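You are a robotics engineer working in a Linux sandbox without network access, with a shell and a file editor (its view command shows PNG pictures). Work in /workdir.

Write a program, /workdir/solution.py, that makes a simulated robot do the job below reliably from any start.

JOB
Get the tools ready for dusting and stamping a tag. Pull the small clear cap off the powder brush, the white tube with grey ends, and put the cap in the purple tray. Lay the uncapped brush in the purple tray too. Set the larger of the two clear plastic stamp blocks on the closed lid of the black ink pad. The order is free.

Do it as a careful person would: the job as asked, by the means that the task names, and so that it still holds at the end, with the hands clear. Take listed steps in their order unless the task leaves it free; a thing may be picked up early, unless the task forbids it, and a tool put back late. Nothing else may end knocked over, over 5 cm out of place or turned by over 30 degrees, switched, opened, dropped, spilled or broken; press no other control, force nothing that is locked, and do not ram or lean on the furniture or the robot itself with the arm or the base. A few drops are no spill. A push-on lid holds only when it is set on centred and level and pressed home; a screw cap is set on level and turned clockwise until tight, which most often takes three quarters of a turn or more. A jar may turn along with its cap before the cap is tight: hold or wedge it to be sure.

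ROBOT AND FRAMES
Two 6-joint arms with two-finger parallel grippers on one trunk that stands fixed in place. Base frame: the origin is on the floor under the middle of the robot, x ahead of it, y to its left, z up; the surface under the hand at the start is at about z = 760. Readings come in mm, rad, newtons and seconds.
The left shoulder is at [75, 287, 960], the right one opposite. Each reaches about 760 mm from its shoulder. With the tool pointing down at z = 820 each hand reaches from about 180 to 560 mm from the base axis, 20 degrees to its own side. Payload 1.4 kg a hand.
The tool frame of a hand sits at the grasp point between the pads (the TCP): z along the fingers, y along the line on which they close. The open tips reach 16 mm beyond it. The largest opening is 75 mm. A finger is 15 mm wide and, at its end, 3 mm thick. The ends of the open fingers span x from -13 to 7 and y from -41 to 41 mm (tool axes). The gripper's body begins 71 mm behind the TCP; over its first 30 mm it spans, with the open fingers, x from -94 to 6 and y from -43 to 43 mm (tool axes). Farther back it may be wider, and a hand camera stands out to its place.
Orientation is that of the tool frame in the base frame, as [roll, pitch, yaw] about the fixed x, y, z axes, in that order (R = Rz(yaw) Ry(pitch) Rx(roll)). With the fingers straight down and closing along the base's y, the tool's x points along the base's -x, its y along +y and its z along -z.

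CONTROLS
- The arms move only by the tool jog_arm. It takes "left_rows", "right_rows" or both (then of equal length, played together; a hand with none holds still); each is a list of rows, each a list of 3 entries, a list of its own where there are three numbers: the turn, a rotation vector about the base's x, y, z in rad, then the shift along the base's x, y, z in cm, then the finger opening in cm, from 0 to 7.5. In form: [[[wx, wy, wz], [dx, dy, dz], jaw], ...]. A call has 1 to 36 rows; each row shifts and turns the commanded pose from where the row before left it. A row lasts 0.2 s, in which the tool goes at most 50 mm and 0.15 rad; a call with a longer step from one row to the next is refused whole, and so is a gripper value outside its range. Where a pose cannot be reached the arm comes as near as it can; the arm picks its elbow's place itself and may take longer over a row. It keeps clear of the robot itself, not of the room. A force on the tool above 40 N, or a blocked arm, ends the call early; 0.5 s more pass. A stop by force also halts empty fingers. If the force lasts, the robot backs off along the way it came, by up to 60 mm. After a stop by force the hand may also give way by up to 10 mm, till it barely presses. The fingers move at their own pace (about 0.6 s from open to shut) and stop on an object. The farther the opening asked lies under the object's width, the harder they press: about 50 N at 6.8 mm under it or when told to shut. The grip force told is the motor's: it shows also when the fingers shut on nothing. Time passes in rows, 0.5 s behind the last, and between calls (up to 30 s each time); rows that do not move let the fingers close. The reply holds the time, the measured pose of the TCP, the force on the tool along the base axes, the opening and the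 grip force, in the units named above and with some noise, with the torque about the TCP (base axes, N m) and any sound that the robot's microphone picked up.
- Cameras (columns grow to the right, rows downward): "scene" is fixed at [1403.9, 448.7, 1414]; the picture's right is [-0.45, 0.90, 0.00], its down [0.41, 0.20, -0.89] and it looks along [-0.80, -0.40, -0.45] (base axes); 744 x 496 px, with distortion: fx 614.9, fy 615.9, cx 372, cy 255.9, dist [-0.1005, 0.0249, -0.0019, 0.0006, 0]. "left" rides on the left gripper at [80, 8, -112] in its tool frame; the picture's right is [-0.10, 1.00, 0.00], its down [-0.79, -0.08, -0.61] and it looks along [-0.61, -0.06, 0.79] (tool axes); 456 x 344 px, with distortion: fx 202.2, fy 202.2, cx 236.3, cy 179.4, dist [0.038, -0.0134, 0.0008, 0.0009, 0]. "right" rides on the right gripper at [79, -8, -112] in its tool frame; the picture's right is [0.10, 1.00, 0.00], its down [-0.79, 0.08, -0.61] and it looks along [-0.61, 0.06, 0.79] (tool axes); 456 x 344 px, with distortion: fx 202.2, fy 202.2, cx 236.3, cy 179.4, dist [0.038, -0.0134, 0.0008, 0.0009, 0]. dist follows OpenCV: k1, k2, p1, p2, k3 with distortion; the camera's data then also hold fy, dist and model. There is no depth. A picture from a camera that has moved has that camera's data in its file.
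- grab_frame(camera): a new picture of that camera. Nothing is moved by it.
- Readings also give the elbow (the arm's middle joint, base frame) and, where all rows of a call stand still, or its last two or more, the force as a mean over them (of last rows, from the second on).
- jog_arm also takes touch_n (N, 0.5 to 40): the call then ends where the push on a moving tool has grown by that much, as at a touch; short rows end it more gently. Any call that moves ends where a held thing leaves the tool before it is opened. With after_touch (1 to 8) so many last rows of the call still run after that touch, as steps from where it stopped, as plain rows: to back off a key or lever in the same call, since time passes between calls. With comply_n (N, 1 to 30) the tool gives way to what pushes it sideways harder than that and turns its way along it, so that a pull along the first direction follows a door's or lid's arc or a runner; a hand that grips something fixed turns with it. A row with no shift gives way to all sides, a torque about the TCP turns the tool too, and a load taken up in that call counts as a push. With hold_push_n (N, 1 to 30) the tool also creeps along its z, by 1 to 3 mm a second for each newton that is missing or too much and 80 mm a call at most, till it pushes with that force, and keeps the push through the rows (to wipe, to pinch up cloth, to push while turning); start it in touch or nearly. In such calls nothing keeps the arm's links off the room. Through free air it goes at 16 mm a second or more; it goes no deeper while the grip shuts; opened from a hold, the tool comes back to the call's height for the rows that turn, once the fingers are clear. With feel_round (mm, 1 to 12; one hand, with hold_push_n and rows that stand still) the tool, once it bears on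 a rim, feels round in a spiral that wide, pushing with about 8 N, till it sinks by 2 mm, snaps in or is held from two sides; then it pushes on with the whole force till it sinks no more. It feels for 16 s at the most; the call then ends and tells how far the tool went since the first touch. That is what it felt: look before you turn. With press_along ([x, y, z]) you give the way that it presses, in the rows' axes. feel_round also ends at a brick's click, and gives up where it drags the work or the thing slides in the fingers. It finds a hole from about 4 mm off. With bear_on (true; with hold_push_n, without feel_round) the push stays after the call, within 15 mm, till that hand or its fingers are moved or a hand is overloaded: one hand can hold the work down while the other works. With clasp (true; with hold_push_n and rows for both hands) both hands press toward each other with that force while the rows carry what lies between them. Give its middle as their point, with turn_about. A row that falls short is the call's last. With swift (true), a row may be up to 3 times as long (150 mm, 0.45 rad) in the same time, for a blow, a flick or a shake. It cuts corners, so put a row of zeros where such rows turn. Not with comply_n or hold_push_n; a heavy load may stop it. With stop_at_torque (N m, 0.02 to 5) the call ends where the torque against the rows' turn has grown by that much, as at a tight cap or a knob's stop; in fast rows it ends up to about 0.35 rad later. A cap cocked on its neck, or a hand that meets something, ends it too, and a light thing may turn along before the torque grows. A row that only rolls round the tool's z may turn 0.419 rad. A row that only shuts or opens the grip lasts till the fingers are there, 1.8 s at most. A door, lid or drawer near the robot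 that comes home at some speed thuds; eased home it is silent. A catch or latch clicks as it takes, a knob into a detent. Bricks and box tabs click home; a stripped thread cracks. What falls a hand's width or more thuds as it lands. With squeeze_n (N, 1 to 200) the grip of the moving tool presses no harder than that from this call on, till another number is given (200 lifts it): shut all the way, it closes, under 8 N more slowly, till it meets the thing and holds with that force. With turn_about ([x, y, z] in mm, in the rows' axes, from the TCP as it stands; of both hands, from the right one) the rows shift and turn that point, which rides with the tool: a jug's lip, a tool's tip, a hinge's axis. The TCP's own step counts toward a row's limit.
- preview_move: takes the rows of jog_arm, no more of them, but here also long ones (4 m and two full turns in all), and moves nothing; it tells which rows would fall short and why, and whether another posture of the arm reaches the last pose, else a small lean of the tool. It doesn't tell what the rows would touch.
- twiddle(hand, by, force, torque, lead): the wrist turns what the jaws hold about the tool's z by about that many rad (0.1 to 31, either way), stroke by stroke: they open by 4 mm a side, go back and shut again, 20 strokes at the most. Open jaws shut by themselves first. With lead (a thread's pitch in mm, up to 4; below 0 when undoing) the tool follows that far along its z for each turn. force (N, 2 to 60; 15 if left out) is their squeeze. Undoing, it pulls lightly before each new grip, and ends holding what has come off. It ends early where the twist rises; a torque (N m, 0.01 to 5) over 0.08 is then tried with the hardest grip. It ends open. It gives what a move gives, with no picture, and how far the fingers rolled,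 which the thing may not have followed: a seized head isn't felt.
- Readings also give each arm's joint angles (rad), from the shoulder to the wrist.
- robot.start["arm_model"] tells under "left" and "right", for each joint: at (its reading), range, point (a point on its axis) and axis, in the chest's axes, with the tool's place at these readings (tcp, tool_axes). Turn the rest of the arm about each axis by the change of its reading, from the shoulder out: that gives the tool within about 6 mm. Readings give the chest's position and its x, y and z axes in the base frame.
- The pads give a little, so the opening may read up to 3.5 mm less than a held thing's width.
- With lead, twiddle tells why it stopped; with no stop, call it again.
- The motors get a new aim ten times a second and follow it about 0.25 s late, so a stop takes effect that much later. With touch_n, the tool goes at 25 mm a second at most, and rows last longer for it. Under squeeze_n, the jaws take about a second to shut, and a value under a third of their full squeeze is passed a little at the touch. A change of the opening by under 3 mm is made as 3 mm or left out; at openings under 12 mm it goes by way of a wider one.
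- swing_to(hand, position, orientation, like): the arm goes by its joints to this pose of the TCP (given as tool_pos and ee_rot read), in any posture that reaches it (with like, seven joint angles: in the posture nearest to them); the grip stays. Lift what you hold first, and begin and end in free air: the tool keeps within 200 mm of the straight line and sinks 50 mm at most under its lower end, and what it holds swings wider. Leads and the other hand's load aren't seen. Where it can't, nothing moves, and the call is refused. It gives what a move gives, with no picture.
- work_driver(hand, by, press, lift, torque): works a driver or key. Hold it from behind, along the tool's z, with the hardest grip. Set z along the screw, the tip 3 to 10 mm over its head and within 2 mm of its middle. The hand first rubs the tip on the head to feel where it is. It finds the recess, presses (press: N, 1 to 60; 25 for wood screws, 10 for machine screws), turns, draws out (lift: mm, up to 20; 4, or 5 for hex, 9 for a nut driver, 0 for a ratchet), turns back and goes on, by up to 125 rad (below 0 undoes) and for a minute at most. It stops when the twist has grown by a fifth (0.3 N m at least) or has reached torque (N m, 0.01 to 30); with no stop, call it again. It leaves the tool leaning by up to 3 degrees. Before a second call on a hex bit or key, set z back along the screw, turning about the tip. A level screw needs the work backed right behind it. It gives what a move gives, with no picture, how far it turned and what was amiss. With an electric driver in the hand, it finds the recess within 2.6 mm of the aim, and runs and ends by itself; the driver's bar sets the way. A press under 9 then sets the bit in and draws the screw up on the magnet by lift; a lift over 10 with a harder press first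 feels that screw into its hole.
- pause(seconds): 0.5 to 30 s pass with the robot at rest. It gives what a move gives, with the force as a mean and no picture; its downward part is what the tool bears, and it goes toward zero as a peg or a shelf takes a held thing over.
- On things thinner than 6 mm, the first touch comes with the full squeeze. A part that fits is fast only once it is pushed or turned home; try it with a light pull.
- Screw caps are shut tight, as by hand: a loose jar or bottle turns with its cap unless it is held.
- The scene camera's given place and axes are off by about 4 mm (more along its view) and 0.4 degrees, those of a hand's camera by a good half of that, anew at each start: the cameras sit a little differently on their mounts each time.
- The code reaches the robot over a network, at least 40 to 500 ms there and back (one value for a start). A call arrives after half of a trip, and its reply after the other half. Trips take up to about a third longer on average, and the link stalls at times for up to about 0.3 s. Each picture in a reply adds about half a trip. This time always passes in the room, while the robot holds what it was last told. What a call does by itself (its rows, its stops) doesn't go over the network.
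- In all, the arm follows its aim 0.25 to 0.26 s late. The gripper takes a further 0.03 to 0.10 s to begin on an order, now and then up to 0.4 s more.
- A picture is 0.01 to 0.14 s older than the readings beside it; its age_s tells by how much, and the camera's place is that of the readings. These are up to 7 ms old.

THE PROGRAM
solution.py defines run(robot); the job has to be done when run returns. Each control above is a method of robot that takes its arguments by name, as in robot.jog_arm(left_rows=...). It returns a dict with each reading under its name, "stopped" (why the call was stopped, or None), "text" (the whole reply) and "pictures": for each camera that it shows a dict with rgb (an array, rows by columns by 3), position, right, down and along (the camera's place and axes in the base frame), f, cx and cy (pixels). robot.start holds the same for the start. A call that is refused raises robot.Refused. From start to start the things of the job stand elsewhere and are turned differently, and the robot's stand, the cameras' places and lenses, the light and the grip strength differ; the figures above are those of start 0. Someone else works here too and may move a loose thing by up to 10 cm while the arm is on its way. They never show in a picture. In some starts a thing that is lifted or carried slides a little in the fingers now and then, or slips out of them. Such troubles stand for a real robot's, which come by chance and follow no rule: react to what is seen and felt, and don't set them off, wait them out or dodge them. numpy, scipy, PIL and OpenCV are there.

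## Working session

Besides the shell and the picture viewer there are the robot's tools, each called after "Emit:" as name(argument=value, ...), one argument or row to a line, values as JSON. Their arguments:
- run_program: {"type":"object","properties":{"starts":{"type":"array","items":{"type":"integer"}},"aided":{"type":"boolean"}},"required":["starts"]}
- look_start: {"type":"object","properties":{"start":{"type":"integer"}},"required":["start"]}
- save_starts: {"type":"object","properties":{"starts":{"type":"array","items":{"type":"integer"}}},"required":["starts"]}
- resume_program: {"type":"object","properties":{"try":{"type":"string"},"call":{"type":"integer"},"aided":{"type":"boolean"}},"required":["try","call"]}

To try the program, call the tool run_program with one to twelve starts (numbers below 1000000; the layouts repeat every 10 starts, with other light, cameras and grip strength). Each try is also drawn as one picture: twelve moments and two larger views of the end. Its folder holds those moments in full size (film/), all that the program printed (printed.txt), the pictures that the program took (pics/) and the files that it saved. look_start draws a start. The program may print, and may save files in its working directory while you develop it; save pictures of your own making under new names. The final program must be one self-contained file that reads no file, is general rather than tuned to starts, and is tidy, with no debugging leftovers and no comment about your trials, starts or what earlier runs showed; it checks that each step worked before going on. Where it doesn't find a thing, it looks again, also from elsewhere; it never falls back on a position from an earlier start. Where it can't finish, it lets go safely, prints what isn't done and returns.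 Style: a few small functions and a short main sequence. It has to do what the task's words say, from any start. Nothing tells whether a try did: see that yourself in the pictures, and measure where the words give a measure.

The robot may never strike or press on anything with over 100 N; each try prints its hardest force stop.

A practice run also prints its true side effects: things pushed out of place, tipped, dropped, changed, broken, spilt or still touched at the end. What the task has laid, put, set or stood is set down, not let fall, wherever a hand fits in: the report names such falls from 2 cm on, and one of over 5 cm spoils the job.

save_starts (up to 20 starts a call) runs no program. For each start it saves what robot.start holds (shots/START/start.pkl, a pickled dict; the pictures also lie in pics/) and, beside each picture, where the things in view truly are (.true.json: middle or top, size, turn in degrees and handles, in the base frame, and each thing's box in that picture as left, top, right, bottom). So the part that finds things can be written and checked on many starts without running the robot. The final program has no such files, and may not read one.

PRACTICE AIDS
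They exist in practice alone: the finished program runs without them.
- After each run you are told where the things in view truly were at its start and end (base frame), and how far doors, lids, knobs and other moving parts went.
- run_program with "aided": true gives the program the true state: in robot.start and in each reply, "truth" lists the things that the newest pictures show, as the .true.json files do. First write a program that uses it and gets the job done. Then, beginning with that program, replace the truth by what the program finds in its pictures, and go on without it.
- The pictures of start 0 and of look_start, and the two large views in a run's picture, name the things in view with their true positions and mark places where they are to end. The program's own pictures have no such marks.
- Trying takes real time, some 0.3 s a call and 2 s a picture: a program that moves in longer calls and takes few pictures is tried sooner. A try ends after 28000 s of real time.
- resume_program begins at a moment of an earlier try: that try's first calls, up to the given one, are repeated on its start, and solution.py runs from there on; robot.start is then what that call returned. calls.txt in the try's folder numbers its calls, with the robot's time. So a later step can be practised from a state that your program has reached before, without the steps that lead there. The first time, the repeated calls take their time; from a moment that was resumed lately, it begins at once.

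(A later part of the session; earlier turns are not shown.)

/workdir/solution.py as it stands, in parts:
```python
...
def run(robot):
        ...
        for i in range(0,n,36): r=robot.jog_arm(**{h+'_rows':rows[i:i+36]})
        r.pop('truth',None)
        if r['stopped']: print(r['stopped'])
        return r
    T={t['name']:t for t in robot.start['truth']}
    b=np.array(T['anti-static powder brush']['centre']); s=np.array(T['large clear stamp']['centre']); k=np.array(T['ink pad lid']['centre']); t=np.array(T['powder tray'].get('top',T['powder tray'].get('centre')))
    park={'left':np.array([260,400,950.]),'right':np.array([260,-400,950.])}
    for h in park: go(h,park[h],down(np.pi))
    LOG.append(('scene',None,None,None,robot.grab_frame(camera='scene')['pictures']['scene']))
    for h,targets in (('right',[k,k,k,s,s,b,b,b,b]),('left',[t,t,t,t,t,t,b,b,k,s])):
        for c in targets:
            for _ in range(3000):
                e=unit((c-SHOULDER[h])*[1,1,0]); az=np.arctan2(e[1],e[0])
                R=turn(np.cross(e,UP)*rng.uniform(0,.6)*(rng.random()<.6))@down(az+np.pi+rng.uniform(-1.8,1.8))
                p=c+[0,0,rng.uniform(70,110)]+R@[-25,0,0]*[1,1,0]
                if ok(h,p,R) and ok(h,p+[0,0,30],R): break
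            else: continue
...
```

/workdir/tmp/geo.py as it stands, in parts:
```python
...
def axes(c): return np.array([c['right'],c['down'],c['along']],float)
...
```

```bash
cd /workdir; mkdir -p src; cat > src/a_geo.py <<'E'
"""Uncap the powder brush, lay cap and brush in the tray, and set the large stamp on the ink pad.

Lengths are in mm and poses are 4 x 4 matrices in the base frame. A hand's readings are off by
degrees, so a hand always works from the pose in which its own camera has just seen the thing.
"""
from collections import namedtuple

import cv2
import numpy as np
from numpy.linalg import inv, norm
from scipy.optimize import least_squares
from scipy.spatial import ConvexHull
from scipy.spatial.transform import Rotation

TABLE = 760.0
X, Y, Z = np.eye(3)
DEG = np.pi / 180


class Setback(Exception):
    """A step did not work; it may be tried again."""


# ---------------------------------------------------------------- geometry

def frame(place=(0, 0, 0), turn=(0, 0, 0)):
    pose = np.eye(4)
    pose[:3, :3] = Rotation.from_rotvec(turn).as_matrix()
    pose[:3, 3] = place
    return pose


def apply(pose, points):
    return points @ pose[:3, :3].T + pose[:3, 3]


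def nudged(pose, shift=(0, 0, 0), turn=(0, 0, 0)):
    """The pose shifted along the base's axes and turned about its own origin."""
    result = frame(turn=turn) @ pose
    result[:3, 3] = pose[:3, 3] + shift
    return result


def difference(start, end):
    """The shift and the turn that take one pose to another."""
    return end[:3, 3] - start[:3, 3], Rotation.from_matrix(end[:3, :3] @ start[:3, :3].T).as_rotvec()


def heading(angle):
    return np.stack([np.cos(angle), np.sin(angle), np.zeros_like(angle)], axis=-1)


def bearing(vector):
    return np.arctan2(vector[1], vector[0])


def unit(vectors):
    return vectors / norm(vectors, axis=-1, keepdims=True)


def ramp(value, low, high):
    return np.clip((value - low) / (high - low), 0, 1)

E
cat > src/b_vis.py <<'E'

# ---------------------------------------------------------------- seeing

CELL = 2.5
GRID = np.stack(np.meshgrid(np.arange(130, 860, CELL), np.arange(-480, 480, CELL), [0.0]), axis=-1)[:, :, 0]


class Picture:
    """A camera's picture, as colour cues measured against the white of the table."""

    def __init__(self, data):
        self.data = data
        self.eye = np.asarray(data["position"], float)
        self.axes = np.array([data["right"], data["down"], data["along"]], float)
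        rgb = cv2.GaussianBlur(data["rgb"].astype(np.float32), (0, 0), 0.7)
        top = self.sample(rgb, self.project(GRID + TABLE * Z)).reshape(-1, 3)
        pale = top.min(axis=1)
        self.rgb = rgb / np.median(top[pale >= np.percentile(pale[pale > 0], 85)], axis=0)
        red, green, blue = np.log(self.rgb + 0.03).transpose(2, 0, 1)
        self.light = self.rgb.mean(axis=2)
        self.log_light = np.log(self.light + 0.03)
        tint = (green + blue) / 2 - red
        plain = ramp(abs(blue - green), 0.09, 0.05) * ramp(self.light, 0.25, 0.35)
        self.dark = ramp(self.light, 0.45, 0.25)
        self.purple = ramp(blue - green, 0.1, 0.35) * ramp(red - green, -0.05, 0.03) * ramp(blue - green, 0.9, 0.7)
        self.white = plain * ramp(abs(tint), 0.07, 0.035)
        self.grey = ramp(abs(blue - green), 0.09, 0.05) * ramp(tint, 0.02, 0.06) * ramp(tint, 0.22, 0.14) \
            * ramp(self.light, 0.15, 0.25)
        table = cv2.erode(plain * ramp(abs(tint), 0.12, 0.08), np.ones((3, 3)))
        usual = cv2.blur(tint * table, (41, 41)) / (cv2.blur(table, (41, 41)) + 1e-3)
        self.glass = np.clip((tint - usual) / 0.03, -1, 1.5) * table

    def project(self, points):
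        """Pixels of base-frame points; what lies far outside the view lands outside the picture."""
        d = self.data
        k1, k2, p1, p2, k3 = d["dist"]
        x, y, depth = np.moveaxis((points - self.eye) @ self.axes.T, -1, 0)
        x, y = x / np.maximum(depth, 1), y / np.maximum(depth, 1)
        r = np.minimum(x * x + y * y, 2.5)
        gain = 1 + k1 * r + k2 * r ** 2 + k3 * r ** 3
        dx, dy = 2 * p1 * x * y + p2 * (r + 2 * x * x), p1 * (r + 2 * y * y) + 2 * p2 * x * y
        near = r < 2.5
        return np.stack([d["cx"] + d["f"] * (x * gain + dx * near), d["cy"] + d["fy"] * (y * gain + dy * near)], -1)

    @staticmethod
    def sample(image, pixels):
        return cv2.remap(image, np.clip(pixels, -9, 9999).astype(np.float32), None, cv2.INTER_LINEAR)

    def shows(self, pixels):
        rows, columns = self.light.shape
        return ((pixels > 3) & (pixels < [columns - 4, rows - 4])).all(axis=-1)


def rounded_box(length, width, radius, z):
    corners = heading(np.linspace(0, 90 * DEG, 5)) * radius + [length / 2 - radius, width / 2 - radius, z]
    return np.concatenate([corners * [i, j, 1] for i in (1, -1) for j in (1, -1)])


def ring(along, radius, count=32):
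    return heading(np.arange(count) * 2 * np.pi / count)[:, [2, 0, 1]] * radius + along * X


def silhouette(cloud, eye):
    """Points on a convex body's outline as seen from the eye, and the outward directions there."""
    view = unit(cloud.mean(axis=0) - eye)
    sideways = np.linalg.svd(view[None])[2][1:]
    corners = cloud[ConvexHull((cloud - eye) @ sideways.T / ((cloud - eye) @ view)[:, None]).vertices]
    sides = np.roll(corners, -1, axis=0) - corners
    ends = np.r_[0, np.cumsum(norm(np.cross(sides, view), axis=1))]
    index, share = np.divmod(np.interp(np.arange(1, ends[-1], 3.0), ends, np.arange(len(ends))), 1)
    index = index.astype(int)
    points = corners[index] + share[:, None] * sides[index]
    outward = unit(np.cross(sides[index], points - eye))
    return points, outward * np.sign(np.sum(outward * (points - cloud.mean(axis=0)), axis=1))[:, None]


def box(u, v, length, width):
    return lambda x, y: (abs(x - u) <= length / 2) & (abs(y - v) <= width / 2)


def arc(radius, width, middle=0.0, span=360.0):
    return lambda x, y: (abs(np.hypot(x, y) - radius) <= width / 2) & \
        (np.cos(np.arctan2(y, x) - middle * DEG) >= np.cos(span / 2 * DEG))


class Pad:
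    name, height, yaws, top = "ink pad", 8.5, range(0, 180, 15), 8.5
    cloud = np.r_[rounded_box(94, 65, 3, 8), rounded_box(92, 63, 3, -8.5)]

    def likeness(self, mean):
        flanks = [box(0, 58, 70, 12), box(0, -58, 70, 12), box(70, 0, 12, 45), box(-70, 0, 12, 45)]
        bright = np.sort([1 - mean("dark", flank) for flank in flanks], axis=0)
        return ramp(mean("dark", box(0, 0, 90, 60)), 0.4, 1) * bright[1] * (0.5 + 0.5 * bright[0]) \
            * ramp(mean("white", arc(80, 16)), 0.1, 0.5)

    def outline(self, eye):
        return silhouette(self.cloud, eye)

    def contrast(self, picture, across):
        return (across(np.minimum(picture.light, 0.8), 1.5) - across(np.minimum(picture.light, 0.8), -1.5)) / 0.3


class Tray:
    name, height, yaws, floor = "tray", 14.0, range(0, 180, 12), -11.0
    cloud = np.r_[rounded_box(160, 110, 14, 6), rounded_box(144, 94, 8, -14)]

    def likeness(self, mean):
        halves = [mean("purple", box(u, 0, 78, 106)) for u in (-39, 39)]
        return np.sqrt(halves[0] * halves[1]) * (1 - mean("purple", box(0, 0, 260, 200)))

    def outline(self, eye):
        return silhouette(self.cloud, eye)

    def contrast(self, picture, across):
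        blue = picture.rgb[..., 2] - picture.rgb[..., 1]
        return (across(blue, -1.5) - across(blue, 1.5)) / 0.12 * ramp(across(picture.purple, -2.5), 0, 0.5)


class Stamp:
    name, height, yaws = "large stamp", 6.5, (0, 15, 30)

    def likeness(self, mean):
        outside = mean("glass", arc(52, 10))
        walls = np.sort([mean("glass", arc(30.5, 8, middle, 60)) - outside for middle in range(0, 360, 60)], axis=0)
        return ramp(walls[1:4].mean(axis=0), 0, 1) * ramp(walls.mean(axis=0) - mean("glass", arc(0, 26)), -0.1, 0.3) \
            * ramp(mean("white", arc(0, 40)), 0.5, 0.9)

    def outline(self, eye):
        angles = np.arange(64) * 2 * np.pi / 64
        return heading(angles) * (30.4 + 1.5 * np.cos(8 * angles))[:, None], heading(angles)

    def contrast(self, picture, across):
        near = [across(picture.glass, offset) for offset in (-1.5, 0, 1.5)]
        return 2 * (sum(near) / 3 - (across(picture.glass, -5) + across(picture.glass, 5)) / 2)


class Brush:
    """Its x runs from the grey base to the bristles."""
    name, height, yaws = "brush", 16.0, range(0, 360, 8)
    along, radius = (-65.5, -63, -58, -45, -30, -15, 0, 20, 36.5), (13, 16.5, 18.2, 18.2, 17.6, 16.6, 15.4, 13.6, 12.2)
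    cloud = np.concatenate(list(map(ring, along, radius)))

    def likeness(self, mean):
        base, neck = box(-56, 0, 14, 22), box(47, 0, 16, 12)
        rear, front = box(-34, 0, 14, 22), box(24, 0, 16, 12)
        flanks = sum(mean("log_light", box(-5, v, 60, 8), 0) for v in (-19, 19)) / 2
        step = lambda light, dark: ramp(mean("log_light", light, 8) - mean("log_light", dark, 8), 0.05, 0.5)
        return mean("grey", base, 8) * mean("white", box(-5, 0, 70, 16), 8) * step(rear, base) \
            * np.sqrt(step(front, neck) * ramp(mean("log_light", box(-5, 0, 60, 12), 8) - flanks, -0.1, 0.3))

    def outline(self, eye):
        points, outward = silhouette(self.cloud, eye)
        keep = points[:, 0] < 34
        bands = np.r_[ring(-45, 17.9, 40), ring(36.5, 12.2, 32)]
        bands = bands[np.sum(unit(bands * [0, 1, 1]) * unit(eye - bands), axis=1) > 0.25]
        across = unit(np.cross(np.cross(X, bands), bands - eye))
        return np.r_[points[keep], bands], np.r_[outward[keep], across]

    def contrast(self, picture, across):
        shade = np.sqrt(picture.rgb)
        return norm(across(shade, 1.5) - across(shade, -1.5), axis=-1) / 0.12


PAD, TRAY, STAMP, BRUSH = Pad(), Tray(), Stamp(), Brush()
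Sighting = namedtuple("Sighting", "pose support")


def guesses(picture, thing, count=4):
    """Resting poses at which the table, seen from above, looks most like the thing."""
    x, y = np.meshgrid(*[np.arange(-52, 53) * CELL] * 2)
    views = {}

    def score(yaw):
        def mean(cue, region, rise=0):
            if (cue, rise) not in views:
                pixels = picture.project(GRID + (TABLE + thing.height + rise) * Z)
                views[cue, rise] = picture.sample(getattr(picture, cue), pixels)
            kernel = region(x * np.cos(yaw) + y * np.sin(yaw), y * np.cos(yaw) - x * np.sin(yaw))
            return cv2.filter2D(views[cue, rise], -1, kernel / kernel.sum(), borderType=cv2.BORDER_CONSTANT)
        return thing.likeness(mean)

    found = []
    for yaw in np.array(thing.yaws) * DEG:
        scores = np.nan_to_num(score(yaw))
        cell = np.unravel_index(scores.argmax(), scores.shape)
        found.append((scores[cell], frame(GRID[cell] + (TABLE + thing.height) * Z, yaw * Z)))
    return sorted(found, key=lambda item: -item[0])[:count]


def fit(picture, thing, guess, slack=(40, 40, 8, 3, 3, 30)):
    """Fit the thing's outline to the picture's edges; slack is the guess's doubt in mm and degrees."""
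    slack = np.array(slack) * [1, 1, 1, DEG, DEG, DEG]
    pixels_per_mm = picture.data["f"] / norm(guess[:3, 3] - picture.eye)
    change = np.zeros(6)
    posed = lambda c: nudged(guess, c[:3] * slack[:3], c[3:] * slack[3:])
    for reach in np.maximum(np.array([12, 7, 4, 2.5, 2, 2]) * pixels_per_mm, 2.5):
        pose = posed(change)
        points, outward = thing.outline(apply(inv(pose), picture.eye))
        pixels = picture.project(apply(pose, points))
        normals = unit(picture.project(apply(pose, points + outward)) - pixels)
        steps = np.arange(-reach, reach, 0.25)
        line = lambda offset: pixels[:, None] + (steps[:, None] + offset) * normals[:, None]
        contrast = thing.contrast(picture, lambda image, offset: picture.sample(image, line(offset)))
        best = np.argmax(contrast * np.exp(-0.5 * (steps / reach) ** 2), axis=1)
        edges = pixels + steps[best, None] * normals
        weights = ramp(contrast[np.arange(len(best)), best], 0.2, 1) * picture.shows(edges)
        miss = lambda c: np.sum((picture.project(apply(posed(c), points)) - edges) * normals, axis=1)
        spread = 0.3 + reach / 8
        change = least_squares(lambda c: np.r_[weights * np.arcsinh(miss(c) / spread), c], change, max_nfev=12).x
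    return Sighting(posed(change), np.mean(weights * (abs(miss(change)) < 1.2)))

E
cat > tmp/tv.py <<'E'
import sys, time; sys.path.insert(0,'/workdir/tmp')
exec(open('/workdir/src/a_geo.py').read()+open('/workdir/src/b_vis.py').read())
import data
from multiprocessing import Pool
cv2.setNumThreads(1)
TH={'pad':PAD,'tray':TRAY,'stamp':STAMP,'brush':BRUSH}; PER={'pad':180,'tray':180,'stamp':45,'brush':360}
def one(a):
    n,c,T=a; p=Picture(c); o={}
    for k in sys.argv[2].split(','):
        th=TH[k]; t=time.time(); G=guesses(p,th); F=[(fit(p,th,g),l) for l,g in G]; s,l=max(F,key=lambda f:f[0].support*f[1]**.25)
        u=p.project(T[k][0]); vis=bool(p.shows(u)) and (c['f']>300 or u[1]<150)
        d=s.pose[:3,3]-T[k][0]; dy=(np.degrees(bearing(s.pose[:3,0])-T[k][1])+PER[k]/2)%PER[k]-PER[k]/2
        o[k]=(n,vis,norm(d[:2]),dy,l,s.support,time.time()-t,s.pose)
    return o
if __name__=='__main__':
    R=Pool(2).map(one,list(getattr(data,sys.argv[1])()))
    for k in R[0]:
        L=[r[k] for r in R]; tol=25 if sys.argv[1]=='scenes' else 50
        good=[l for l in L if l[2]<tol and (abs(l[3])<12 or k=='stamp')]; bad=[l for l in L if not any(l is g for g in good)]
        pc=lambda i,f=lambda x:x:np.percentile([f(l[i]) for l in good],[0,10,50,90,100]).round(2)
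        print(k,len(good),'/',len(L),'err',pc(2),'yaw',pc(3,abs),'like',pc(4),'supp',pc(5),'t %.1f'%np.mean([l[6] for l in L]))
        print('  low good:',' '.join('%s(%.2f,%.2f)'%(l[0],l[4],l[5]) for l in sorted(good,key=lambda l:l[5]*l[4]**.25)[:5]))
        print('  missed:',' '.join('%s(%d,%d,%.2f,%.2f)'%(l[0],l[2],l[3],l[4],l[5]) for l in bad if l[1]))
        print('  false:',' '.join('%s(%d,%d,%.2f,%.2f)'%(l[0],l[2],l[3],l[4],l[5]) for l in sorted(bad,key=lambda l:-l[5]*l[4]**.25)[:5]))
E
export OMP_NUM_THREADS=1 OPENBLAS_NUM_THREADS=1; time python tmp/tv.py scenes pad,tray,stamp,brush
```

```text
pad 28 / 40 err [ 6.05  9.82 16.82 22.73 24.28] yaw [0.03 0.05 0.3  0.76 1.  ] like [0.55 0.66 0.82 0.87 0.88] supp [1. 1. 1. 1. 1.] t 0.6
  low good: s32(0.55,1.00) s25(0.61,1.00) s31(0.62,1.00) s34(0.67,1.00) s38(0.68,1.00)
  missed: s1(28,0,0.62,1.00) s5(40,0,0.61,1.00) s9(37,0,0.83,1.00) s10(25,0,0.76,1.00) s14(25,0,0.78,1.00) s16(32,-1,0.59,1.00) s17(26,1,0.45,0.97) s20(28,0,0.60,1.00) s23(690,9,0.64,0.25) s24(35,0,0.49,0.99) s33(28,0,0.87,0.97) s37(34,0,0.57,1.00)
  false: s9(37,0,0.83,1.00) s14(25,0,0.78,1.00) s33(28,0,0.87,0.97) s10(25,0,0.76,1.00) s1(28,0,0.62,1.00)
tray 26 / 40 err [ 3.92  6.18 17.25 23.89 24.56] yaw [0.35 0.7  1.42 2.34 2.7 ] like [0.55 0.59 0.61 0.62 0.63] supp [0.89 0.9  0.93 0.96 0.97] t 0.4
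  low good: s13(0.55,0.90) s17(0.60,0.89) s32(0.59,0.90) s38(0.58,0.91) s35(0.58,0.91)
  missed: s1(37,-1,0.61,0.92) s3(25,1,0.57,0.95) s5(74,-1,0.59,0.89) s10(33,-3,0.57,0.95) s16(44,2,0.58,0.94) s18(134,0,0.58,0.90) s21(30,3,0.59,0.95) s23(57,-3,0.49,0.95) s25(117,0,0.59,0.90) s28(32,2,0.60,0.93) s34(34,-3,0.56,0.94) s36(109,0,0.56,0.90) s37(47,-1,0.61,0.89) s39(25,1,0.61,0.94)
  false: s21(30,3,0.59,0.95) s39(25,1,0.61,0.94) s10(33,-3,0.57,0.95) s3(25,1,0.57,0.95) s16(44,2,0.58,0.94)
stamp 16 / 40 err [12.31 13.68 18.85 24.22 24.92] yaw [ 1.75  2.7   9.05 16.75 20.55] like [0.63 0.66 0.76 1.   1.  ] supp [0.91 0.93 0.97 1.   1.  ] t 0.3
  low good: s21(0.68,0.93) s0(0.76,0.91) s29(0.66,0.94) s8(0.63,0.96) s22(0.73,0.93)
  missed: s1(49,20,0.84,1.00) s2(41,5,0.84,1.00) s3(27,10,0.86,0.98) s5(56,-9,1.00,1.00) s6(46,10,0.82,0.96) s11(59,7,0.99,0.98) s12(41,6,0.85,0.99) s13(30,14,0.82,1.00) s14(25,3,0.80,1.00) s15(37,17,0.98,1.00) s16(63,-17,0.88,0.94) s17(80,0,1.00,0.98) s20(35,4,0.82,0.99) s23(56,7,0.93,1.00) s24(42,5,0.74,0.97) s25(62,3,1.00,0.98) s28(26,20,0.80,0.98) s31(114,-1,1.00,0.99) s32(49,-11,0.70,0.96) s33(30,10,0.71,0.85) s34(31,2,0.76,0.97) s35(50,9,0.94,0.99) s36(38,17,1.00,1.00) s38(42,18,0.90,0.98)
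  false: s5(56,-9,1.00,1.00) s36(38,17,1.00,1.00) s15(37,17,0.98,1.00) s31(114,-1,1.00,0.99) s17(80,0,1.00,0.98)
brush 29 / 40 err [ 2.5   5.47  8.65 21.05 24.39] yaw [0.   0.15 1.59 4.54 6.42] like [0.65 0.86 0.98 1.   1.  ] supp [0.67 0.76 0.86 0.92 0.97] t 2.0
  low good: s29(0.94,0.67) s30(0.97,0.69) s3(0.86,0.77) s36(0.99,0.75) s32(0.92,0.76)
  missed: s4(12,-177,0.80,0.72) s7(27,0,0.91,0.82) s8(236,-104,0.73,0.60) s10(45,-18,0.90,0.83) s13(71,-22,0.76,0.82) s17(32,1,0.92,0.76) s18(41,1,0.48,0.93) s23(68,-7,0.83,0.80) s24(76,-4,0.87,0.69) s34(197,-105,0.83,0.62) s35(89,15,0.98,0.75)
  false: s10(45,-18,0.90,0.83) s7(27,0,0.91,0.82) s18(41,1,0.48,0.93) s23(68,-7,0.83,0.80) s13(71,-22,0.76,0.82)<string>:172: RuntimeWarning: invalid value encountered in sqrt
<string>:172: RuntimeWarning: invalid value encountered in sqrt

real	1m7.359s
user	2m11.032s
sys	0m0.791s
```

```bash
cd /workdir; python - <<'E'
s=open('src/b_vis.py').read()
s=s.replace("return np.sqrt(halves[0] * halves[1]) * (1 - mean(\"purple\", box(0, 0, 260, 200)))","return np.minimum(*halves) * (1 - mean(\"purple\", box(0, 0, 260, 200)))")
s=s.replace("def fit(picture, thing, guess, slack=(40, 40, 8, 3, 3, 30)):","def fit(picture, thing, guess, slack):")
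s=s.replace("""        change = least_squares(lambda c: np.r_[weights * np.arcsinh(miss(c) / spread), c], change, max_nfev=12).x""",
"""        trust = weights * np.sqrt(30 / len(weights))
        change = least_squares(lambda c: np.r_[trust * np.arcsinh(miss(c) / spread), c], change, max_nfev=12).x""")
s=s.replace('Sighting = namedtuple','FROM_AFAR, FROM_HAND = (30, 30, 0.5, 0.5, 0.5, 15), (30, 30, 8, 3, 3, 15)\nSighting = namedtuple')
open('src/b_vis.py','w').write(s)
s=open('tmp/tv.py').read()
s=s.replace("fit(p,th,g)","fit(p,th,g,FROM_AFAR if c['f']>300 else FROM_HAND)")
open('tmp/tv.py','w').write(s)
E
export OMP_NUM_THREADS=1 OPENBLAS_NUM_THREADS=1; python tmp/tv.py scenes pad,tray,stamp,brush;  python tmp/tv.py close pad,tray,stamp,brush
```

```text
pad 39 / 40 err [ 4.24  5.09 12.4  19.14 21.25] yaw [0.05 0.12 0.83 2.27 3.07] like [0.45 0.59 0.79 0.87 0.88] supp [0.92 0.95 1.   1.   1.  ] t 0.5
  low good: s17(0.45,0.97) s37(0.57,0.92) s24(0.49,0.99) s5(0.61,0.96) s34(0.62,0.95)
  missed: s23(712,7,0.61,0.25)
  false: s23(712,7,0.61,0.25)
tray 39 / 40 err [ 0.84  2.25  7.77 17.09 23.08] yaw [0.03 0.1  0.49 1.18 1.83] like [0.52 0.57 0.6  0.62 0.63] supp [0.58 0.73 0.84 0.92 0.96] t 0.4
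  low good: s34(0.57,0.58) s18(0.58,0.63) s37(0.57,0.64) s36(0.52,0.73) s25(0.59,0.72)
  missed: s23(32,3,0.50,0.76)
  false: s23(32,3,0.50,0.76)
stamp 39 / 40 err [ 1.45  4.41 11.26 18.79 24.77] yaw [ 2.2   4.96 15.43 20.45 21.36] like [0.61 0.67 0.84 1.   1.  ] supp [0.85 0.87 0.95 1.   1.  ] t 0.2
  low good: s33(0.61,0.85) s8(0.63,0.92) s34(0.76,0.88) s21(0.68,0.93) s0(0.76,0.91)
  missed: s23(25,-9,0.92,0.95)
  false: s23(25,-9,0.92,0.95)
brush 32 / 40 err [ 2.66  5.61 13.18 20.43 24.74] yaw [0.04 0.7  3.24 6.39 8.39] like [0.48 0.8  0.97 1.   1.  ] supp [0.6  0.62 0.8  0.88 0.93] t 1.8
  low good: s18(0.48,0.69) s15(1.00,0.60) s30(0.98,0.60) s35(0.98,0.61) s10(0.90,0.63)
  missed: s2(29,3,0.91,0.78) s4(13,-170,0.80,0.60) s8(218,-64,0.82,0.57) s11(28,1,0.94,0.70) s13(22,165,0.89,0.66) s14(33,5,0.88,0.76) s34(217,-73,0.95,0.48) s37(29,2,1.00,0.81)
  false: s37(29,2,1.00,0.81) s2(29,3,0.91,0.78) s14(33,5,0.88,0.76) s11(28,1,0.94,0.70) s13(22,165,0.89,0.66)
pad 31 / 86 err [ 1.24  2.58  9.39 17.55 22.43] yaw [0.28 0.91 2.44 3.43 3.5 ] like [0.66 0.74 0.79 0.84 0.87] supp [0.63 0.72 0.98 1.   1.  ] t 0.6
  low good: c5.8(0.69,0.63) c5.17(0.77,0.70) c7.3(0.74,0.72) c1.17(0.87,0.71) c1.3(0.74,0.76)
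  missed: c7.5(16,86,0.50,0.35)
  false: c4.8(442,-55,0.33,0.85) c1.5(36,-86,0.59,0.59) c7.12(598,85,0.38,0.42) c7.10(604,83,0.38,0.42) c4.10(218,5,0.27,0.44)
tray 43 / 86 err [ 1.96  2.71  8.22 30.53 49.92] yaw [ 0.28  0.54  1.97  3.94 11.15] like [0.15 0.47 0.6  0.63 0.65] supp [0.12 0.52 0.8  0.93 0.96] t 0.4
  low good: c4.7(0.29,0.12) c5.3(0.15,0.29) c1.8(0.47,0.26) c4.5(0.50,0.40) c4.17(0.45,0.49)
  missed: c5.9(9,-84,0.46,0.20)
  false: c4.4(73,-77,0.49,0.74) c0.2(269,-45,0.53,0.72) c7.18(132,0,0.50,0.69) c4.3(157,-75,0.50,0.66) c0.10(134,22,0.53,0.54)
stamp 26 / 86 err [ 1.96  3.   10.74 20.14 22.67] yaw [ 0.18  1.05  4.67 16.28 22.23] like [0.14 0.17 0.3  0.61 0.67] supp [0.38 0.53 0.74 0.92 0.97] t 0.3
  low good: c4.13(0.14,0.38) c4.9(0.20,0.44) c7.16(0.25,0.52) c7.3(0.15,0.63) c7.15(0.30,0.54)
  missed: c1.2(715,-4,0.18,0.40) c1.4(410,-3,0.21,0.18) c4.3(186,8,0.27,0.45) c4.18(181,-17,0.13,0.16) c5.3(216,-15,0.39,0.40) c5.4(388,21,0.22,0.16) c5.18(203,-8,0.46,0.43) c7.4(465,18,0.24,0.15) c0.5(114,-4,0.17,0.19)
  false: c5.18(203,-8,0.46,0.43) c1.17(299,-2,0.26,0.47) c5.9(568,-17,0.27,0.45) c4.3(186,8,0.27,0.45) c5.3(216,-15,0.39,0.40)
brush 43 / 86 err [ 1.71  3.35  9.35 26.16 48.76] yaw [0.02 0.5  1.82 4.11 5.8 ] like [0.67 0.82 0.97 1.   1.  ] supp [0.58 0.75 0.87 0.97 0.98] t 1.9
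  low good: c1.7(0.67,0.58) c0.2(0.88,0.65) c1.6(0.77,0.68) c4.6(0.77,0.75) c4.7(0.75,0.78)
  missed: c1.8(216,-118,0.36,0.65)
  false: c4.3(35,14,0.70,0.75) c5.2(3,-178,0.83,0.65) c1.2(211,167,0.50,0.72) c1.3(171,-133,0.58,0.67) c4.13(238,174,0.61,0.62)
```

```bash
cd /workdir; cat > src/c_arm.py <<'E'

# ---------------------------------------------------------------- moving

DOWN = frame(turn=np.pi * X)
FRICTION = np.array([0.18, 0.65, 0.38, 0.25, 0.18, 0.3]) * DEG
OPEN = 75.0


class Hand:
    """One arm with its gripper and camera."""

    def __init__(self, robot, side):
        self.robot, self.side = robot, side
        self.sign = 1 if side == "left" else -1
        self.shoulder = np.array([60, 300 * self.sign, 960.0])
        self.home = frame((270, 380 * self.sign, 950), np.pi * Z) @ DOWN
        self.jaw = OPEN
        self.read(robot.start)
        self.command = self.pose

    def read(self, reply):
        self.pose = frame(reply[self.side + "_tool_pos"])
        self.pose[:3, :3] = Rotation.from_euler("xyz", reply[self.side + "_ee_rot"]).as_matrix()
        self.width = reply[self.side + "_width"]

    def joints(self, pose):
        """Joint angles for a tool pose, and the distance from shoulder to wrist that it asks for."""
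        x, _, z, place = pose[:3].T
        wrist = place - 166.3 * z - 44 * x - self.shoulder
        out, side = heading(bearing(wrist)), heading(bearing(wrist) + np.pi / 2)
        pitch = np.arctan2(-z[2], z @ out)
        far, high = wrist @ out - 20 - 74 * np.cos(pitch), wrist[2] + 74 * np.sin(pitch)
        span = np.hypot(far, high)
        corner = lambda a, b: np.arccos(np.clip((a * a + span * span - b * b) / (2 * a * span), -1, 1))
        upper = np.arctan2(high, far) + corner(264, 252.2)
        fore = np.arctan2(high, far) - corner(252.2, 264) - 0.2402
        level = -np.sin(pitch) * out - np.cos(pitch) * Z
        roll = np.arctan2(x @ np.cross(z, level), x @ level)
        return np.array([bearing(wrist), np.pi / 2 - upper, upper - fore, pitch + fore, np.arcsin(z @ side), roll]), span

    def pose_at(self, q):
        return frame(self.shoulder, q[0] * Z) @ frame(20 * X, q[1] * Y) @ frame(264 * Z, (q[2] - np.pi / 2) * Y) \
            @ frame((245, 0, 60), q[3] * Y) @ frame(74 * X, q[4] * Z) @ frame(turn=q[5] * X) \
            @ frame((166.3, 0, -44), np.pi / 2 * Y)

    def strain(self, pose):
        """How near a pose comes to the arm's limits: 0 is easy, 1 is the end of the range."""
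        q, span = self.joints(pose)
        return max(ramp(span, 470, 514), ramp(span, 200, 140), ramp(abs(q[3]), 1.25, 1.53),
                   ramp(abs(q[4]), 1.1, 1.5), ramp(abs(q[5]), 1.6, 2.05))

    def play(self, poses, **options):
        """Send tool poses, a row each."""
        steps = [difference(a, b) for a, b in zip([self.command] + poses, poses)]
        rows = [[turn.tolist(), (shift / 10).tolist(), self.jaw / 10] for shift, turn in steps]
        for first in range(0, len(rows), 36):
            reply = self.robot.jog_arm(**{self.side + "_rows": rows[first:first + 36]}, **options)
            self.read(reply)
            if reply["stopped"]:
                self.command = self.pose
                raise Setback(f"the {self.side} hand {reply['stopped']}")
        self.command = poses[-1]

    def follow(self, path):
        """Follow tool poses, leading each joint by its friction."""
        now = self.joints(self.pose)[0]
        lead = self.joints(self.command)[0] - now
        poses = []
        for pose in path:
            q = self.joints(pose)[0]
            way = np.clip((q - now) / (0.1 * DEG), -1, 1)
            lead = way * np.clip(np.sign(way) * lead, FRICTION, 4 * FRICTION)
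            poses.append(self.pose_at(q + lead))
            now = q
        self.play(poses)

    def move(self, goal, step=20.0, within=None):
        """Go straight to a pose, in steps of some mm; with a tolerance, correct by the readings."""
        for _ in range(4 if within else 1):
            shift, turn = difference(self.pose, goal)
            count = int(max(norm(shift) / step, norm(turn) / 0.08)) + 1
            self.follow([nudged(self.pose, shift * s, turn * s) for s in np.arange(1, count + 1) / count])
            if within and norm(difference(self.pose, goal)[0]) < within:
                break

    def travel(self, goal):
        """Go to a far pose by the joints, rising first and sinking last."""
        if self.strain(goal) >= 1:
            raise Setback(f"the {self.side} hand cannot reach there")
        start, end = self.joints(self.pose)[0], self.joints(goal)[0]
        low, high = sorted([self.pose[2, 3], goal[2, 3]])
        count = int(max(norm(difference(self.pose, goal)[0]) / 25, norm(end - start) / 0.08)) + 2
        shares = np.arange(1, count + 1) / count
        path = [self.pose_at(start + (end - start) * s) for s in shares]
        for pose, share in zip(path, shares):
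            pose[2, 3] = max(pose[2, 3], self.pose[2, 3] + (goal[2, 3] - self.pose[2, 3]) * share)
        self.follow(path)

    def grip(self, force):
        self.jaw = 0.0
        self.play([self.command] * 3, squeeze_n=force)

    def open(self, width=OPEN):
        self.jaw = min(width, OPEN)
        self.play([self.command] * 2)

    def picture(self):
        return Picture(self.robot.grab_frame(camera=self.side)["pictures"][self.side])

E
cat > src/d_job.py <<'E'

# ---------------------------------------------------------------- planning

def resting(thing, pose, base=TABLE):
    """The pose levelled and set on a surface."""
    return frame([*pose[:2, 3], base + thing.height], bearing(pose[:3, 0]) * Z)


def spun(pose, axis, degrees):
    return [pose @ frame(turn=angle * DEG * axis) for angle in degrees]


def pinch(point, pitch, flip=0):
    """A grasp from above in a thing's frame: the point lies between the finger ends; pitch lowers the camera."""
    return frame(point, flip * DEG * Z) @ frame(turn=pitch * DEG * Y) @ DOWN @ frame((2, 0, -11))


def raised(pose, height):
    """A tool pose higher up, and drawn back along its lean."""
    return nudged(pose, height * (Z - 0.5 * pose[:3, 2] * [1, 1, 0]))


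def effort(hand, pose):
    strain = max(hand.strain(pose), hand.strain(raised(pose, 70)))
    return np.inf if strain >= 0.97 else 2 * strain ** 2 + 4 * pose[2, 1] ** 2 + 0.5 * pose[2, 0] ** 2


def easiest(hand, poses, grasp):
    """The least effort with which a hand can have this grasp at one of the poses, and that pose's index."""
    efforts = [effort(hand, pose @ grasp) for pose in poses]
    return min(efforts), int(np.argmin(efforts))


def plan(hand, grasps, sources, targets):
    """The least effort to carry a thing from a source to a target, and the tool pose that picks it up."""
    options = []
    for grasp in grasps:
        cost, index = easiest(hand, sources, grasp)
        options.append((cost + easiest(hand, targets, grasp)[0], sources[index] @ grasp))
    return min(options, key=lambda option: option[0])


def clear_spot(picture, brush, hands):
    """A bare place on the table, handy for both arms; the brush's own place counts as bare."""
    bare = picture.white.copy()
    around = picture.project(apply(brush, np.r_[ring(-85, 36), ring(85, 30)]))
    cv2.fillConvexPoly(bare, cv2.convexHull(around.astype(np.int32)), 1.0)
    top = picture.sample(cv2.medianBlur(bare, 5), picture.project(GRID + TABLE * Z))
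    room = cv2.distanceTransform((top > 0.5).astype(np.uint8), cv2.DIST_L2, 5) * CELL
    reach = np.max([norm(GRID - hand.shoulder * [1, 1, 0], axis=2) for hand in hands], axis=0)
    merit = np.minimum(room, 110) - 0.6 * np.maximum(reach - 500, 0)
    return GRID[np.unravel_index(merit.argmax(), merit.shape)] + TABLE * Z


# ---------------------------------------------------------------- handling

ROLLS = range(-36, 37, 6)
STAMP_GRASPS = [pinch((0, 0, 2), 20)]
BRUSH_GRASPS = [pinch((-12, 0, -6), pitch, flip) for pitch in range(0, 36, 7) for flip in (0, 180)]
CAP_END = 68.6
CAP_GRASP = frame((CAP_END - 9, 0, 0), 60 * DEG * Y) @ frame(turn=np.pi * Z) @ frame(turn=0 * Y) @ DOWN
IN_HAND = (6, 2, 5, 1, 6, 2)


def spot_thing(picture, thing, slack, expected=None):
    if expected is not None:
        seen = fit(picture, thing, expected, slack)
        if seen.support > 0.7:
            return seen.pose
    found = [(fit(picture, thing, guess, slack), likeness) for likeness, guess in guesses(picture, thing)]
    seen, likeness = max(found, key=lambda item: item[0].support * item[1] ** 0.25)
    if seen.support < 0.45:
        raise Setback(f"the {thing.name} is not in sight")
    return seen.pose


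def home_in(hand, thing, pose, tool_for, heights):
    """Come down over a thing, looking again at each height; returns its pose as the hand last saw it."""
    hand.travel(raised(tool_for(pose), heights[0]))
    pose = spot_thing(hand.picture(), thing, FROM_HAND)
    for height in heights[1:]:
        hand.move(raised(tool_for(pose), height), within=3)
        pose = spot_thing(hand.picture(), thing, FROM_HAND, pose)
    return pose


def pick(hand, thing, pose, tool_for, force):
    hand.open()
    pose = home_in(hand, thing, pose, tool_for, (75, 45, 25))
    hand.move(nudged(tool_for(pose), 22 * Z), within=1.5)
    hand.move(tool_for(pose), step=8, within=1.5)
    hand.picture()
    hand.grip(force)
    print(thing.name, "width", hand.width)
    held = inv(hand.pose) @ pose
    hand.move(nudged(hand.pose, 45 * Z), step=12)
    hand.picture()
    return held


def put(hand, tool, gap):
    hand.move(nudged(tool, 15 * Z), within=2)
    hand.move(nudged(tool, -2 * Z), step=5)
    print("put: left", difference(hand.pose, tool)[0].round(1))
    hand.picture()
    hand.open(hand.width + gap)
    hand.move(nudged(hand.pose, 35 * Z), step=10)
    hand.move(raised(hand.pose, 35))
    hand.open()
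    hand.picture()


def tray_berths(tray, side):
    floor = tray @ frame((0, -12 * side, TRAY.floor + BRUSH.height))
    return [pose for end in spun(floor, Z, (0, 180)) for pose in spun(end @ frame(turn=4 * DEG * Y), X, ROLLS)]


def run(robot):
    left, right = hands = Hand(robot, "left"), Hand(robot, "right")
    for hand in hands:
        hand.travel(hand.home)
    scene = Picture(robot.grab_frame(camera="scene")["pictures"]["scene"])
    stamp, pad, brush, tray = (resting(t, spot_thing(scene, t, FROM_AFAR)) for t in (STAMP, PAD, BRUSH, TRAY))

    on_pad = lambda pad: spun(pad @ frame((PAD.top + STAMP.height) * Z), Z, range(0, 360, 10))
    flats = lambda stamp: spun(stamp, Z, np.arange(22.5, 360, 45))
    held = pick(right, STAMP, stamp, lambda pose: plan(right, STAMP_GRASPS, flats(pose), on_pad(pad))[1], 25)
    held = inv(STAMP_GRASPS[0])
    tool_for = lambda pose: on_pad(pose)[easiest(right, on_pad(pose), inv(held))[1]] @ inv(held)
    pad = home_in(right, PAD, pad, tool_for, (50, 30))
    put(right, tool_for(pad), 20)

    spot = clear_spot(scene, brush, hands)
    print("spot", spot)
    grasp = pinch((-12, 0, -6), 0)
    rolled = lambda pose: spun(pose, X, ROLLS)
    held = pick(right, BRUSH, brush, lambda pose: rolled(pose)[easiest(right, rolled(pose), grasp)[1]] @ grasp, 40)
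    held = inv(right.pose) @ fit(right.picture(), BRUSH, right.pose @ inv(grasp), (6, 6, 4, 4, 4, 4)).pose
    print("held", difference(inv(grasp), held))
    cap_grasp = frame((CAP_END - 9, 0, 0), -30 * DEG * Y) @ frame(turn=90 * DEG * Y) @ frame(turn=0 * Z) @ DOWN
    cap_grasp = frame((CAP_END - 9, 0, 0)) @ frame(turn=120 * DEG * Y) @ DOWN @ frame((2, 0, -9))
    shown = [frame(spot + 90 * Z, angle * DEG * Z) @ frame(turn=-40 * DEG * Y) for angle in range(80, 150, 5)]
    show = min(shown, key=lambda pose: right.strain(pose @ inv(held)) ** 2 + left.strain(pose @ cap_grasp) ** 2
               + 0.1 * abs(left.joints(pose @ cap_grasp)[0][4]))
    print("show", np.degrees(bearing(show[:3, 0])), right.strain(show @ inv(held)), left.strain(show @ cap_grasp))
    right.move(nudged(right.pose, 25 * Z))
    right.travel(show @ inv(held))
    brush = fit(right.picture(), BRUSH, right.pose @ held, (6, 6, 4, 4, 4, 4)).pose
    left.travel(brush @ frame(90 * X) @ cap_grasp)
    for back in (60, 30, 30, 0):
        left.move(brush @ frame(back * X) @ cap_grasp, within=1.5)
        picture = left.picture()
        starts = [brush @ frame((i, j, 0)) for i in (-14, 0, 14) for j in (-14, 0, 14)] if back == 60 else [brush]
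        seen = max((fit(picture, BRUSH, start, (12, 12, 12, 4, 4, 4)) for start in starts), key=lambda s: s.support)
        print(back, seen.support, difference(brush, seen.pose))
        brush = seen.pose
    right.picture()
    left.grip(30)
    print("cap width", left.width)
    right.picture()
    robot.grab_frame(camera="scene")
    start = left.pose
    for pull in range(10, 71, 10):
        left.play([nudged(left.command, 5 * brush[:3, 0]), nudged(left.command, 10 * brush[:3, 0])])
        reply = robot.pause(seconds=0.5)
        print(pull, difference(start, left.pose)[0].round(1), left.width, reply["left_contact_force"], reply["right_tool_pos"],
              reply["right_contact_force"], reply["right_width"])
    right.read(reply)
    left.picture()
    right.picture()

    corners = [(u, v) for u in (-1, 1) for v in (-1, 1)]
    stands = lambda tray: [tray @ frame((50 * u, 26 * v, TRAY.floor - 40.6), angle * DEG * Z) @ frame(turn=-90 * DEG * Y)
                           for u, v in corners for angle in range(0, 360, 15)]
    index = easiest(left, stands(tray), cap_grasp)[1]
    corner = stands(tray)[index] @ cap_grasp
    tool_for = lambda pose: min((s @ cap_grasp for s in stands(pose)),
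                                key=lambda t: norm(t[:3, 3] - corner[:3, 3]) + 100 * norm(difference(t, corner)[1]))
    left.move(nudged(left.pose, 30 * Z))
    right.travel(nudged(right.pose, (-20, -60, 0)))
    tray = home_in(left, TRAY, tray, tool_for, (70, 35))
    side = np.sign(apply(inv(tray), tool_for(tray)[:3, 3])[1])
    put(left, tool_for(tray), 14)
    berths = tray_berths(tray, side)
    left.travel(left.home)

    relays = spun(frame(spot + BRUSH.height * Z), Z, range(0, 360, 15))
    relays = [pose @ frame(turn=4 * DEG * Y) for pose in relays]
    relay = min(relays, key=lambda pose: easiest(right, rolled(pose), inv(held))[0]
                + plan(left, BRUSH_GRASPS, rolled(pose), berths)[0])
    held = inv(right.pose) @ fit(right.picture(), BRUSH, right.pose @ held, (6, 6, 4, 4, 4, 4)).pose
    tool = rolled(relay)[easiest(right, rolled(relay), inv(held))[1]] @ inv(held)
    right.travel(raised(tool, 60))
    put(right, nudged(tool, -4 * Z), 20)
    right.travel(right.home)

    grasp = min(BRUSH_GRASPS, key=lambda g: plan(left, [g], rolled(relay), berths)[0])
    pick(left, BRUSH, relay, lambda pose: rolled(pose)[easiest(left, rolled(pose), grasp)[1]] @ grasp, 40)
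    held = inv(left.pose) @ fit(left.picture(), BRUSH, left.pose @ inv(grasp), (6, 6, 4, 4, 4, 4)).pose
    print("held", difference(inv(grasp), held))
    berth = berths[easiest(left, berths, inv(held))[1]] @ inv(held)
    tool_for = lambda pose: min((b @ inv(held) for s in (-1, 1) for b in tray_berths(pose, s)),
                                key=lambda t: norm(t[:3, 3] - berth[:3, 3]) + 300 * norm(difference(t, berth)[1]))
    tray = home_in(left, TRAY, tray, tool_for, (60, 40))
    put(left, tool_for(tray), 14)
    left.travel(left.home)
E
cat > src/z_dev.py <<'E'


# ---- dev logging
import pickle, time, traceback
LOG = []
_init, _fit, _run = Picture.__init__, fit, run
def _pinit(self, data):
    _init(self, data); self.entry = dict(data=data, fits=[], tag="/".join(f.name for f in traceback.extract_stack()[-6:-1] if f.name not in ("picture", "<module>", "run", "_run_code", "<lambda>")), truth=LAST.get("truth"), cam=LAST.get("cam"), hands=dict(POSES)); LOG.append(self.entry)
Picture.__init__ = _pinit
LAST, POSES = {}, {}
def fit(picture, thing, guess, *a, **k):
    s = _fit(picture, thing, guess, *a, **k); picture.entry["fits"].append((type(thing).__name__, guess, s.pose, s.support)); return s
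class Spy:
    def __init__(self, robot): self.r = robot; self.Refused = robot.Refused; self.start = robot.start
    def __getattr__(self, name):
        def call(**k):
            r = getattr(self.r, name)(**k)
            if name == "grab_frame": LAST.update(truth=r.get("truth"), cam=k["camera"])
            for h in ("left", "right"):
                if h + "_tool_pos" in r: POSES[h] = (r[h + "_tool_pos"], r[h + "_ee_rot"], r[h + "_width"])
            if r["stopped"]: print("   STOP", name, r.get("clock"), r["stopped"][:150])
            extra = [l for l in r["text"].split("\n") if "heard" in l or "sound" in l]
            if extra: print("   SOUND", r.get("clock"), extra)
            return r
        return call
def run(robot):
    np.set_printoptions(precision=2, suppress=True, linewidth=160)
    try: _run(Spy(robot))
    finally: pickle.dump(LOG, open("log.pkl", "wb"))
E
cat > build.sh <<'E'
#!/bin/sh
cd /workdir; cat src/a_geo.py src/b_vis.py src/c_arm.py src/d_job.py > solution.py
[ "$1" = final ] || cat src/z_dev.py >> solution.py
python -m py_compile solution.py
E
chmod +x build.sh; ./build.sh; python - <<'E'
exec(open('solution.py').read())
np.set_printoptions(precision=2,suppress=True)
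import pickle
class R: start=pickle.load(open('shots/0/start.pkl','rb'))
h=Hand(R,'left'); q,sp=h.joints(h.pose); print(q,sp,abs(h.pose_at(q)-h.pose).max(),h.strain(h.home))
P=nudged(h.pose,(50,20,-80),(.3,.2,.4)); print(abs(h.pose_at(h.joints(P)[0])-P).max())
print(pinch((0,0,0),20)); g=frame((CAP_END - 9, 0, 0)) @ frame(turn=120 * DEG * Y) @ DOWN @ frame((2, 0, -9)); print(g, apply(g,np.array([80,0,-112.])))
E
```

```text
[-0.71  0.16  1.56  1.42  0.   -0.7 ] 408.64308681390617 0.030815881651619748 0.0
0.032386836813884656
[[ 0.94  0.   -0.34  5.64]
 [ 0.   -1.   -0.    0.  ]
 [-0.34  0.   -0.94  9.65]
 [ 0.    0.    0.    1.  ]]
[[-0.5   0.   -0.87 66.39]
 [ 0.   -1.   -0.    0.  ]
 [-0.87 -0.    0.5  -6.23]
 [ 0.    0.    0.    1.  ]] [ 123.39    0.   -131.51]
```

Emit:
run_program(
  starts=[0],
  aided=true,
)

```text
start 0: the program crashed; ended at 80 s after 55 calls; force stops 0; side effects: powder brush is still touched; picture: runs/005_start0/film.png
truly, at the start (base frame, mm): anti-static powder brush middle [472.0, -137.0, 776.0], turned -143.0 degrees; powder tray top [607.0, 162.0, 763.0], turned 84.0 degrees; large clear stamp middle [394.0, -18.0, 766.0], turned 178.0 degrees; ink pad lid middle [290.0, -191.0, 772.0], turned -135.0 degrees; gel pen middle [162.0, -621.0, 764.0], turned -137.0 degrees; heat tool cord middle [399.0, -616.0, 768.0]; tweezer arm middle [489.0, -485.0, 768.0], turned to -0.0 degrees (shut 0.0, open 4.0); cross-lock tweezers middle [507.0, -493.0, 770.0], turned -51.0 degrees; gel pen middle [226.0, -704.0, 764.0], turned -128.0 degrees; heat tool middle [539.0, -397.0, 792.0], turned -35.0 degrees; watermark ink pad middle [290.0, -191.0, 767.0], turned -135.0 degrees; heat tool switch middle [531.0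, -357.0, 792.0], turned to -0.0 degrees (shut 0.0, open -22.0); card strip middle [35.0, -672.0, 760.0], turned -132.0 degrees; card strip middle [81.0, -718.0, 760.0], turned -137.0 degrees; wire stand middle [593.0, -435.0, 773.0], turned to -0.0 degrees (shut 0.0, open 62.0); brush cap middle [494.0, -187.0, 774.0], turned -143.0 degrees
truly, at the end (base frame, mm): anti-static powder brush middle [402.0, -77.0, 855.0], turned -41.0 degrees; powder tray top [607.0, 162.0, 763.0], turned 84.0 degrees; large clear stamp middle [291.0, -189.0, 784.0], turned 71.0 degrees; ink pad lid middle [290.0, -192.0, 772.0], turned -135.0 degrees; brush cap middle [384.0, -40.0, 891.0], turned -41.0 degrees; watermark ink pad middle [290.0, -192.0, 767.0], turned -135.0 degrees; heat tool switch middle [531.0, -357.0, 792.0], turned to -0.0 degrees (shut 0.0, open -22.0); powder tray middle [607.0, 162.0, 770.0], turned 84.0 degrees; heat tool middle [539.0, -397.0, 792.0], turned -35.0 degrees; powder box lid middle [741.0, -151.0, 815.0], turned -108.0 degrees; right powder box latch middle [712.0, -239.0, 811.0], turned to -0.0 degrees (shut 0.0, open 100.0); embossing powder box middle [741.0, -151.0, 789.0], turned -108.0 degrees; craft mat middle [672.0, -318.0, 761.0], turned -135.0 degrees; left powder box latch middle [770.0, -63.0, 811.0], turned to -0.0 degrees (shut 0.0, open 100.0); wire stand middle [593.0, -435.0, 773.0], turned to -0.0 degrees (shut 0.0, open 62.0); cross-lock tweezers middle [507.0, -493.0, 770.0], turned -51.0 degrees
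truly, parts that move: tweezer arm turns from 0 (shut) to 4 (open) degrees: -0 at the start, -0 to -0 on the way, -0 at the end; heat tool switch turns from 0 (shut) to -22 (open) degrees: -0 at the start, -0 to -0 on the way, -0 at the end; wire stand turns from 0 (shut) to 62 (open) degrees: -0 at the start, -0 to -0 on the way, -0 at the end; right powder box latch turns from 0 (shut) to 100 (open) degrees: -0 at the start, -0 to -0 on the way, -0 at the end; left powder box latch turns from 0 (shut) to 100 (open) degrees: -0 at the start, -0 to -0 on the way, -0 at the end
large stamp width 62.9
put: left [ 1.7  1.1 -4.3]
spot [395.  -67.5 760. ]
brush width 30.7
held (array([-0.62,  3.04,  2.92]), array([-0.01, -0.01,  0.03]))
show 125.00000000000001 0.0 0.051684356184621076
Traceback (most recent call last):
  File "solution.py", line 619, in run
    try: _run(Spy(robot))
         ~~~~^^^^^^^^^^^^
  File "solution.py", line 534, in run
    left.travel(brush @ frame(90 * X) @ cap_grasp)
    ~~~~~~~~~~~^^^^^^^^^^^^^^^^^^^^^^^^^^^^^^^^^^^
  File "solution.py", line 365, in travel
    raise Setback(f"the {self.side} hand cannot reach there")
<run_path>.Setback: the left hand cannot reach there
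```

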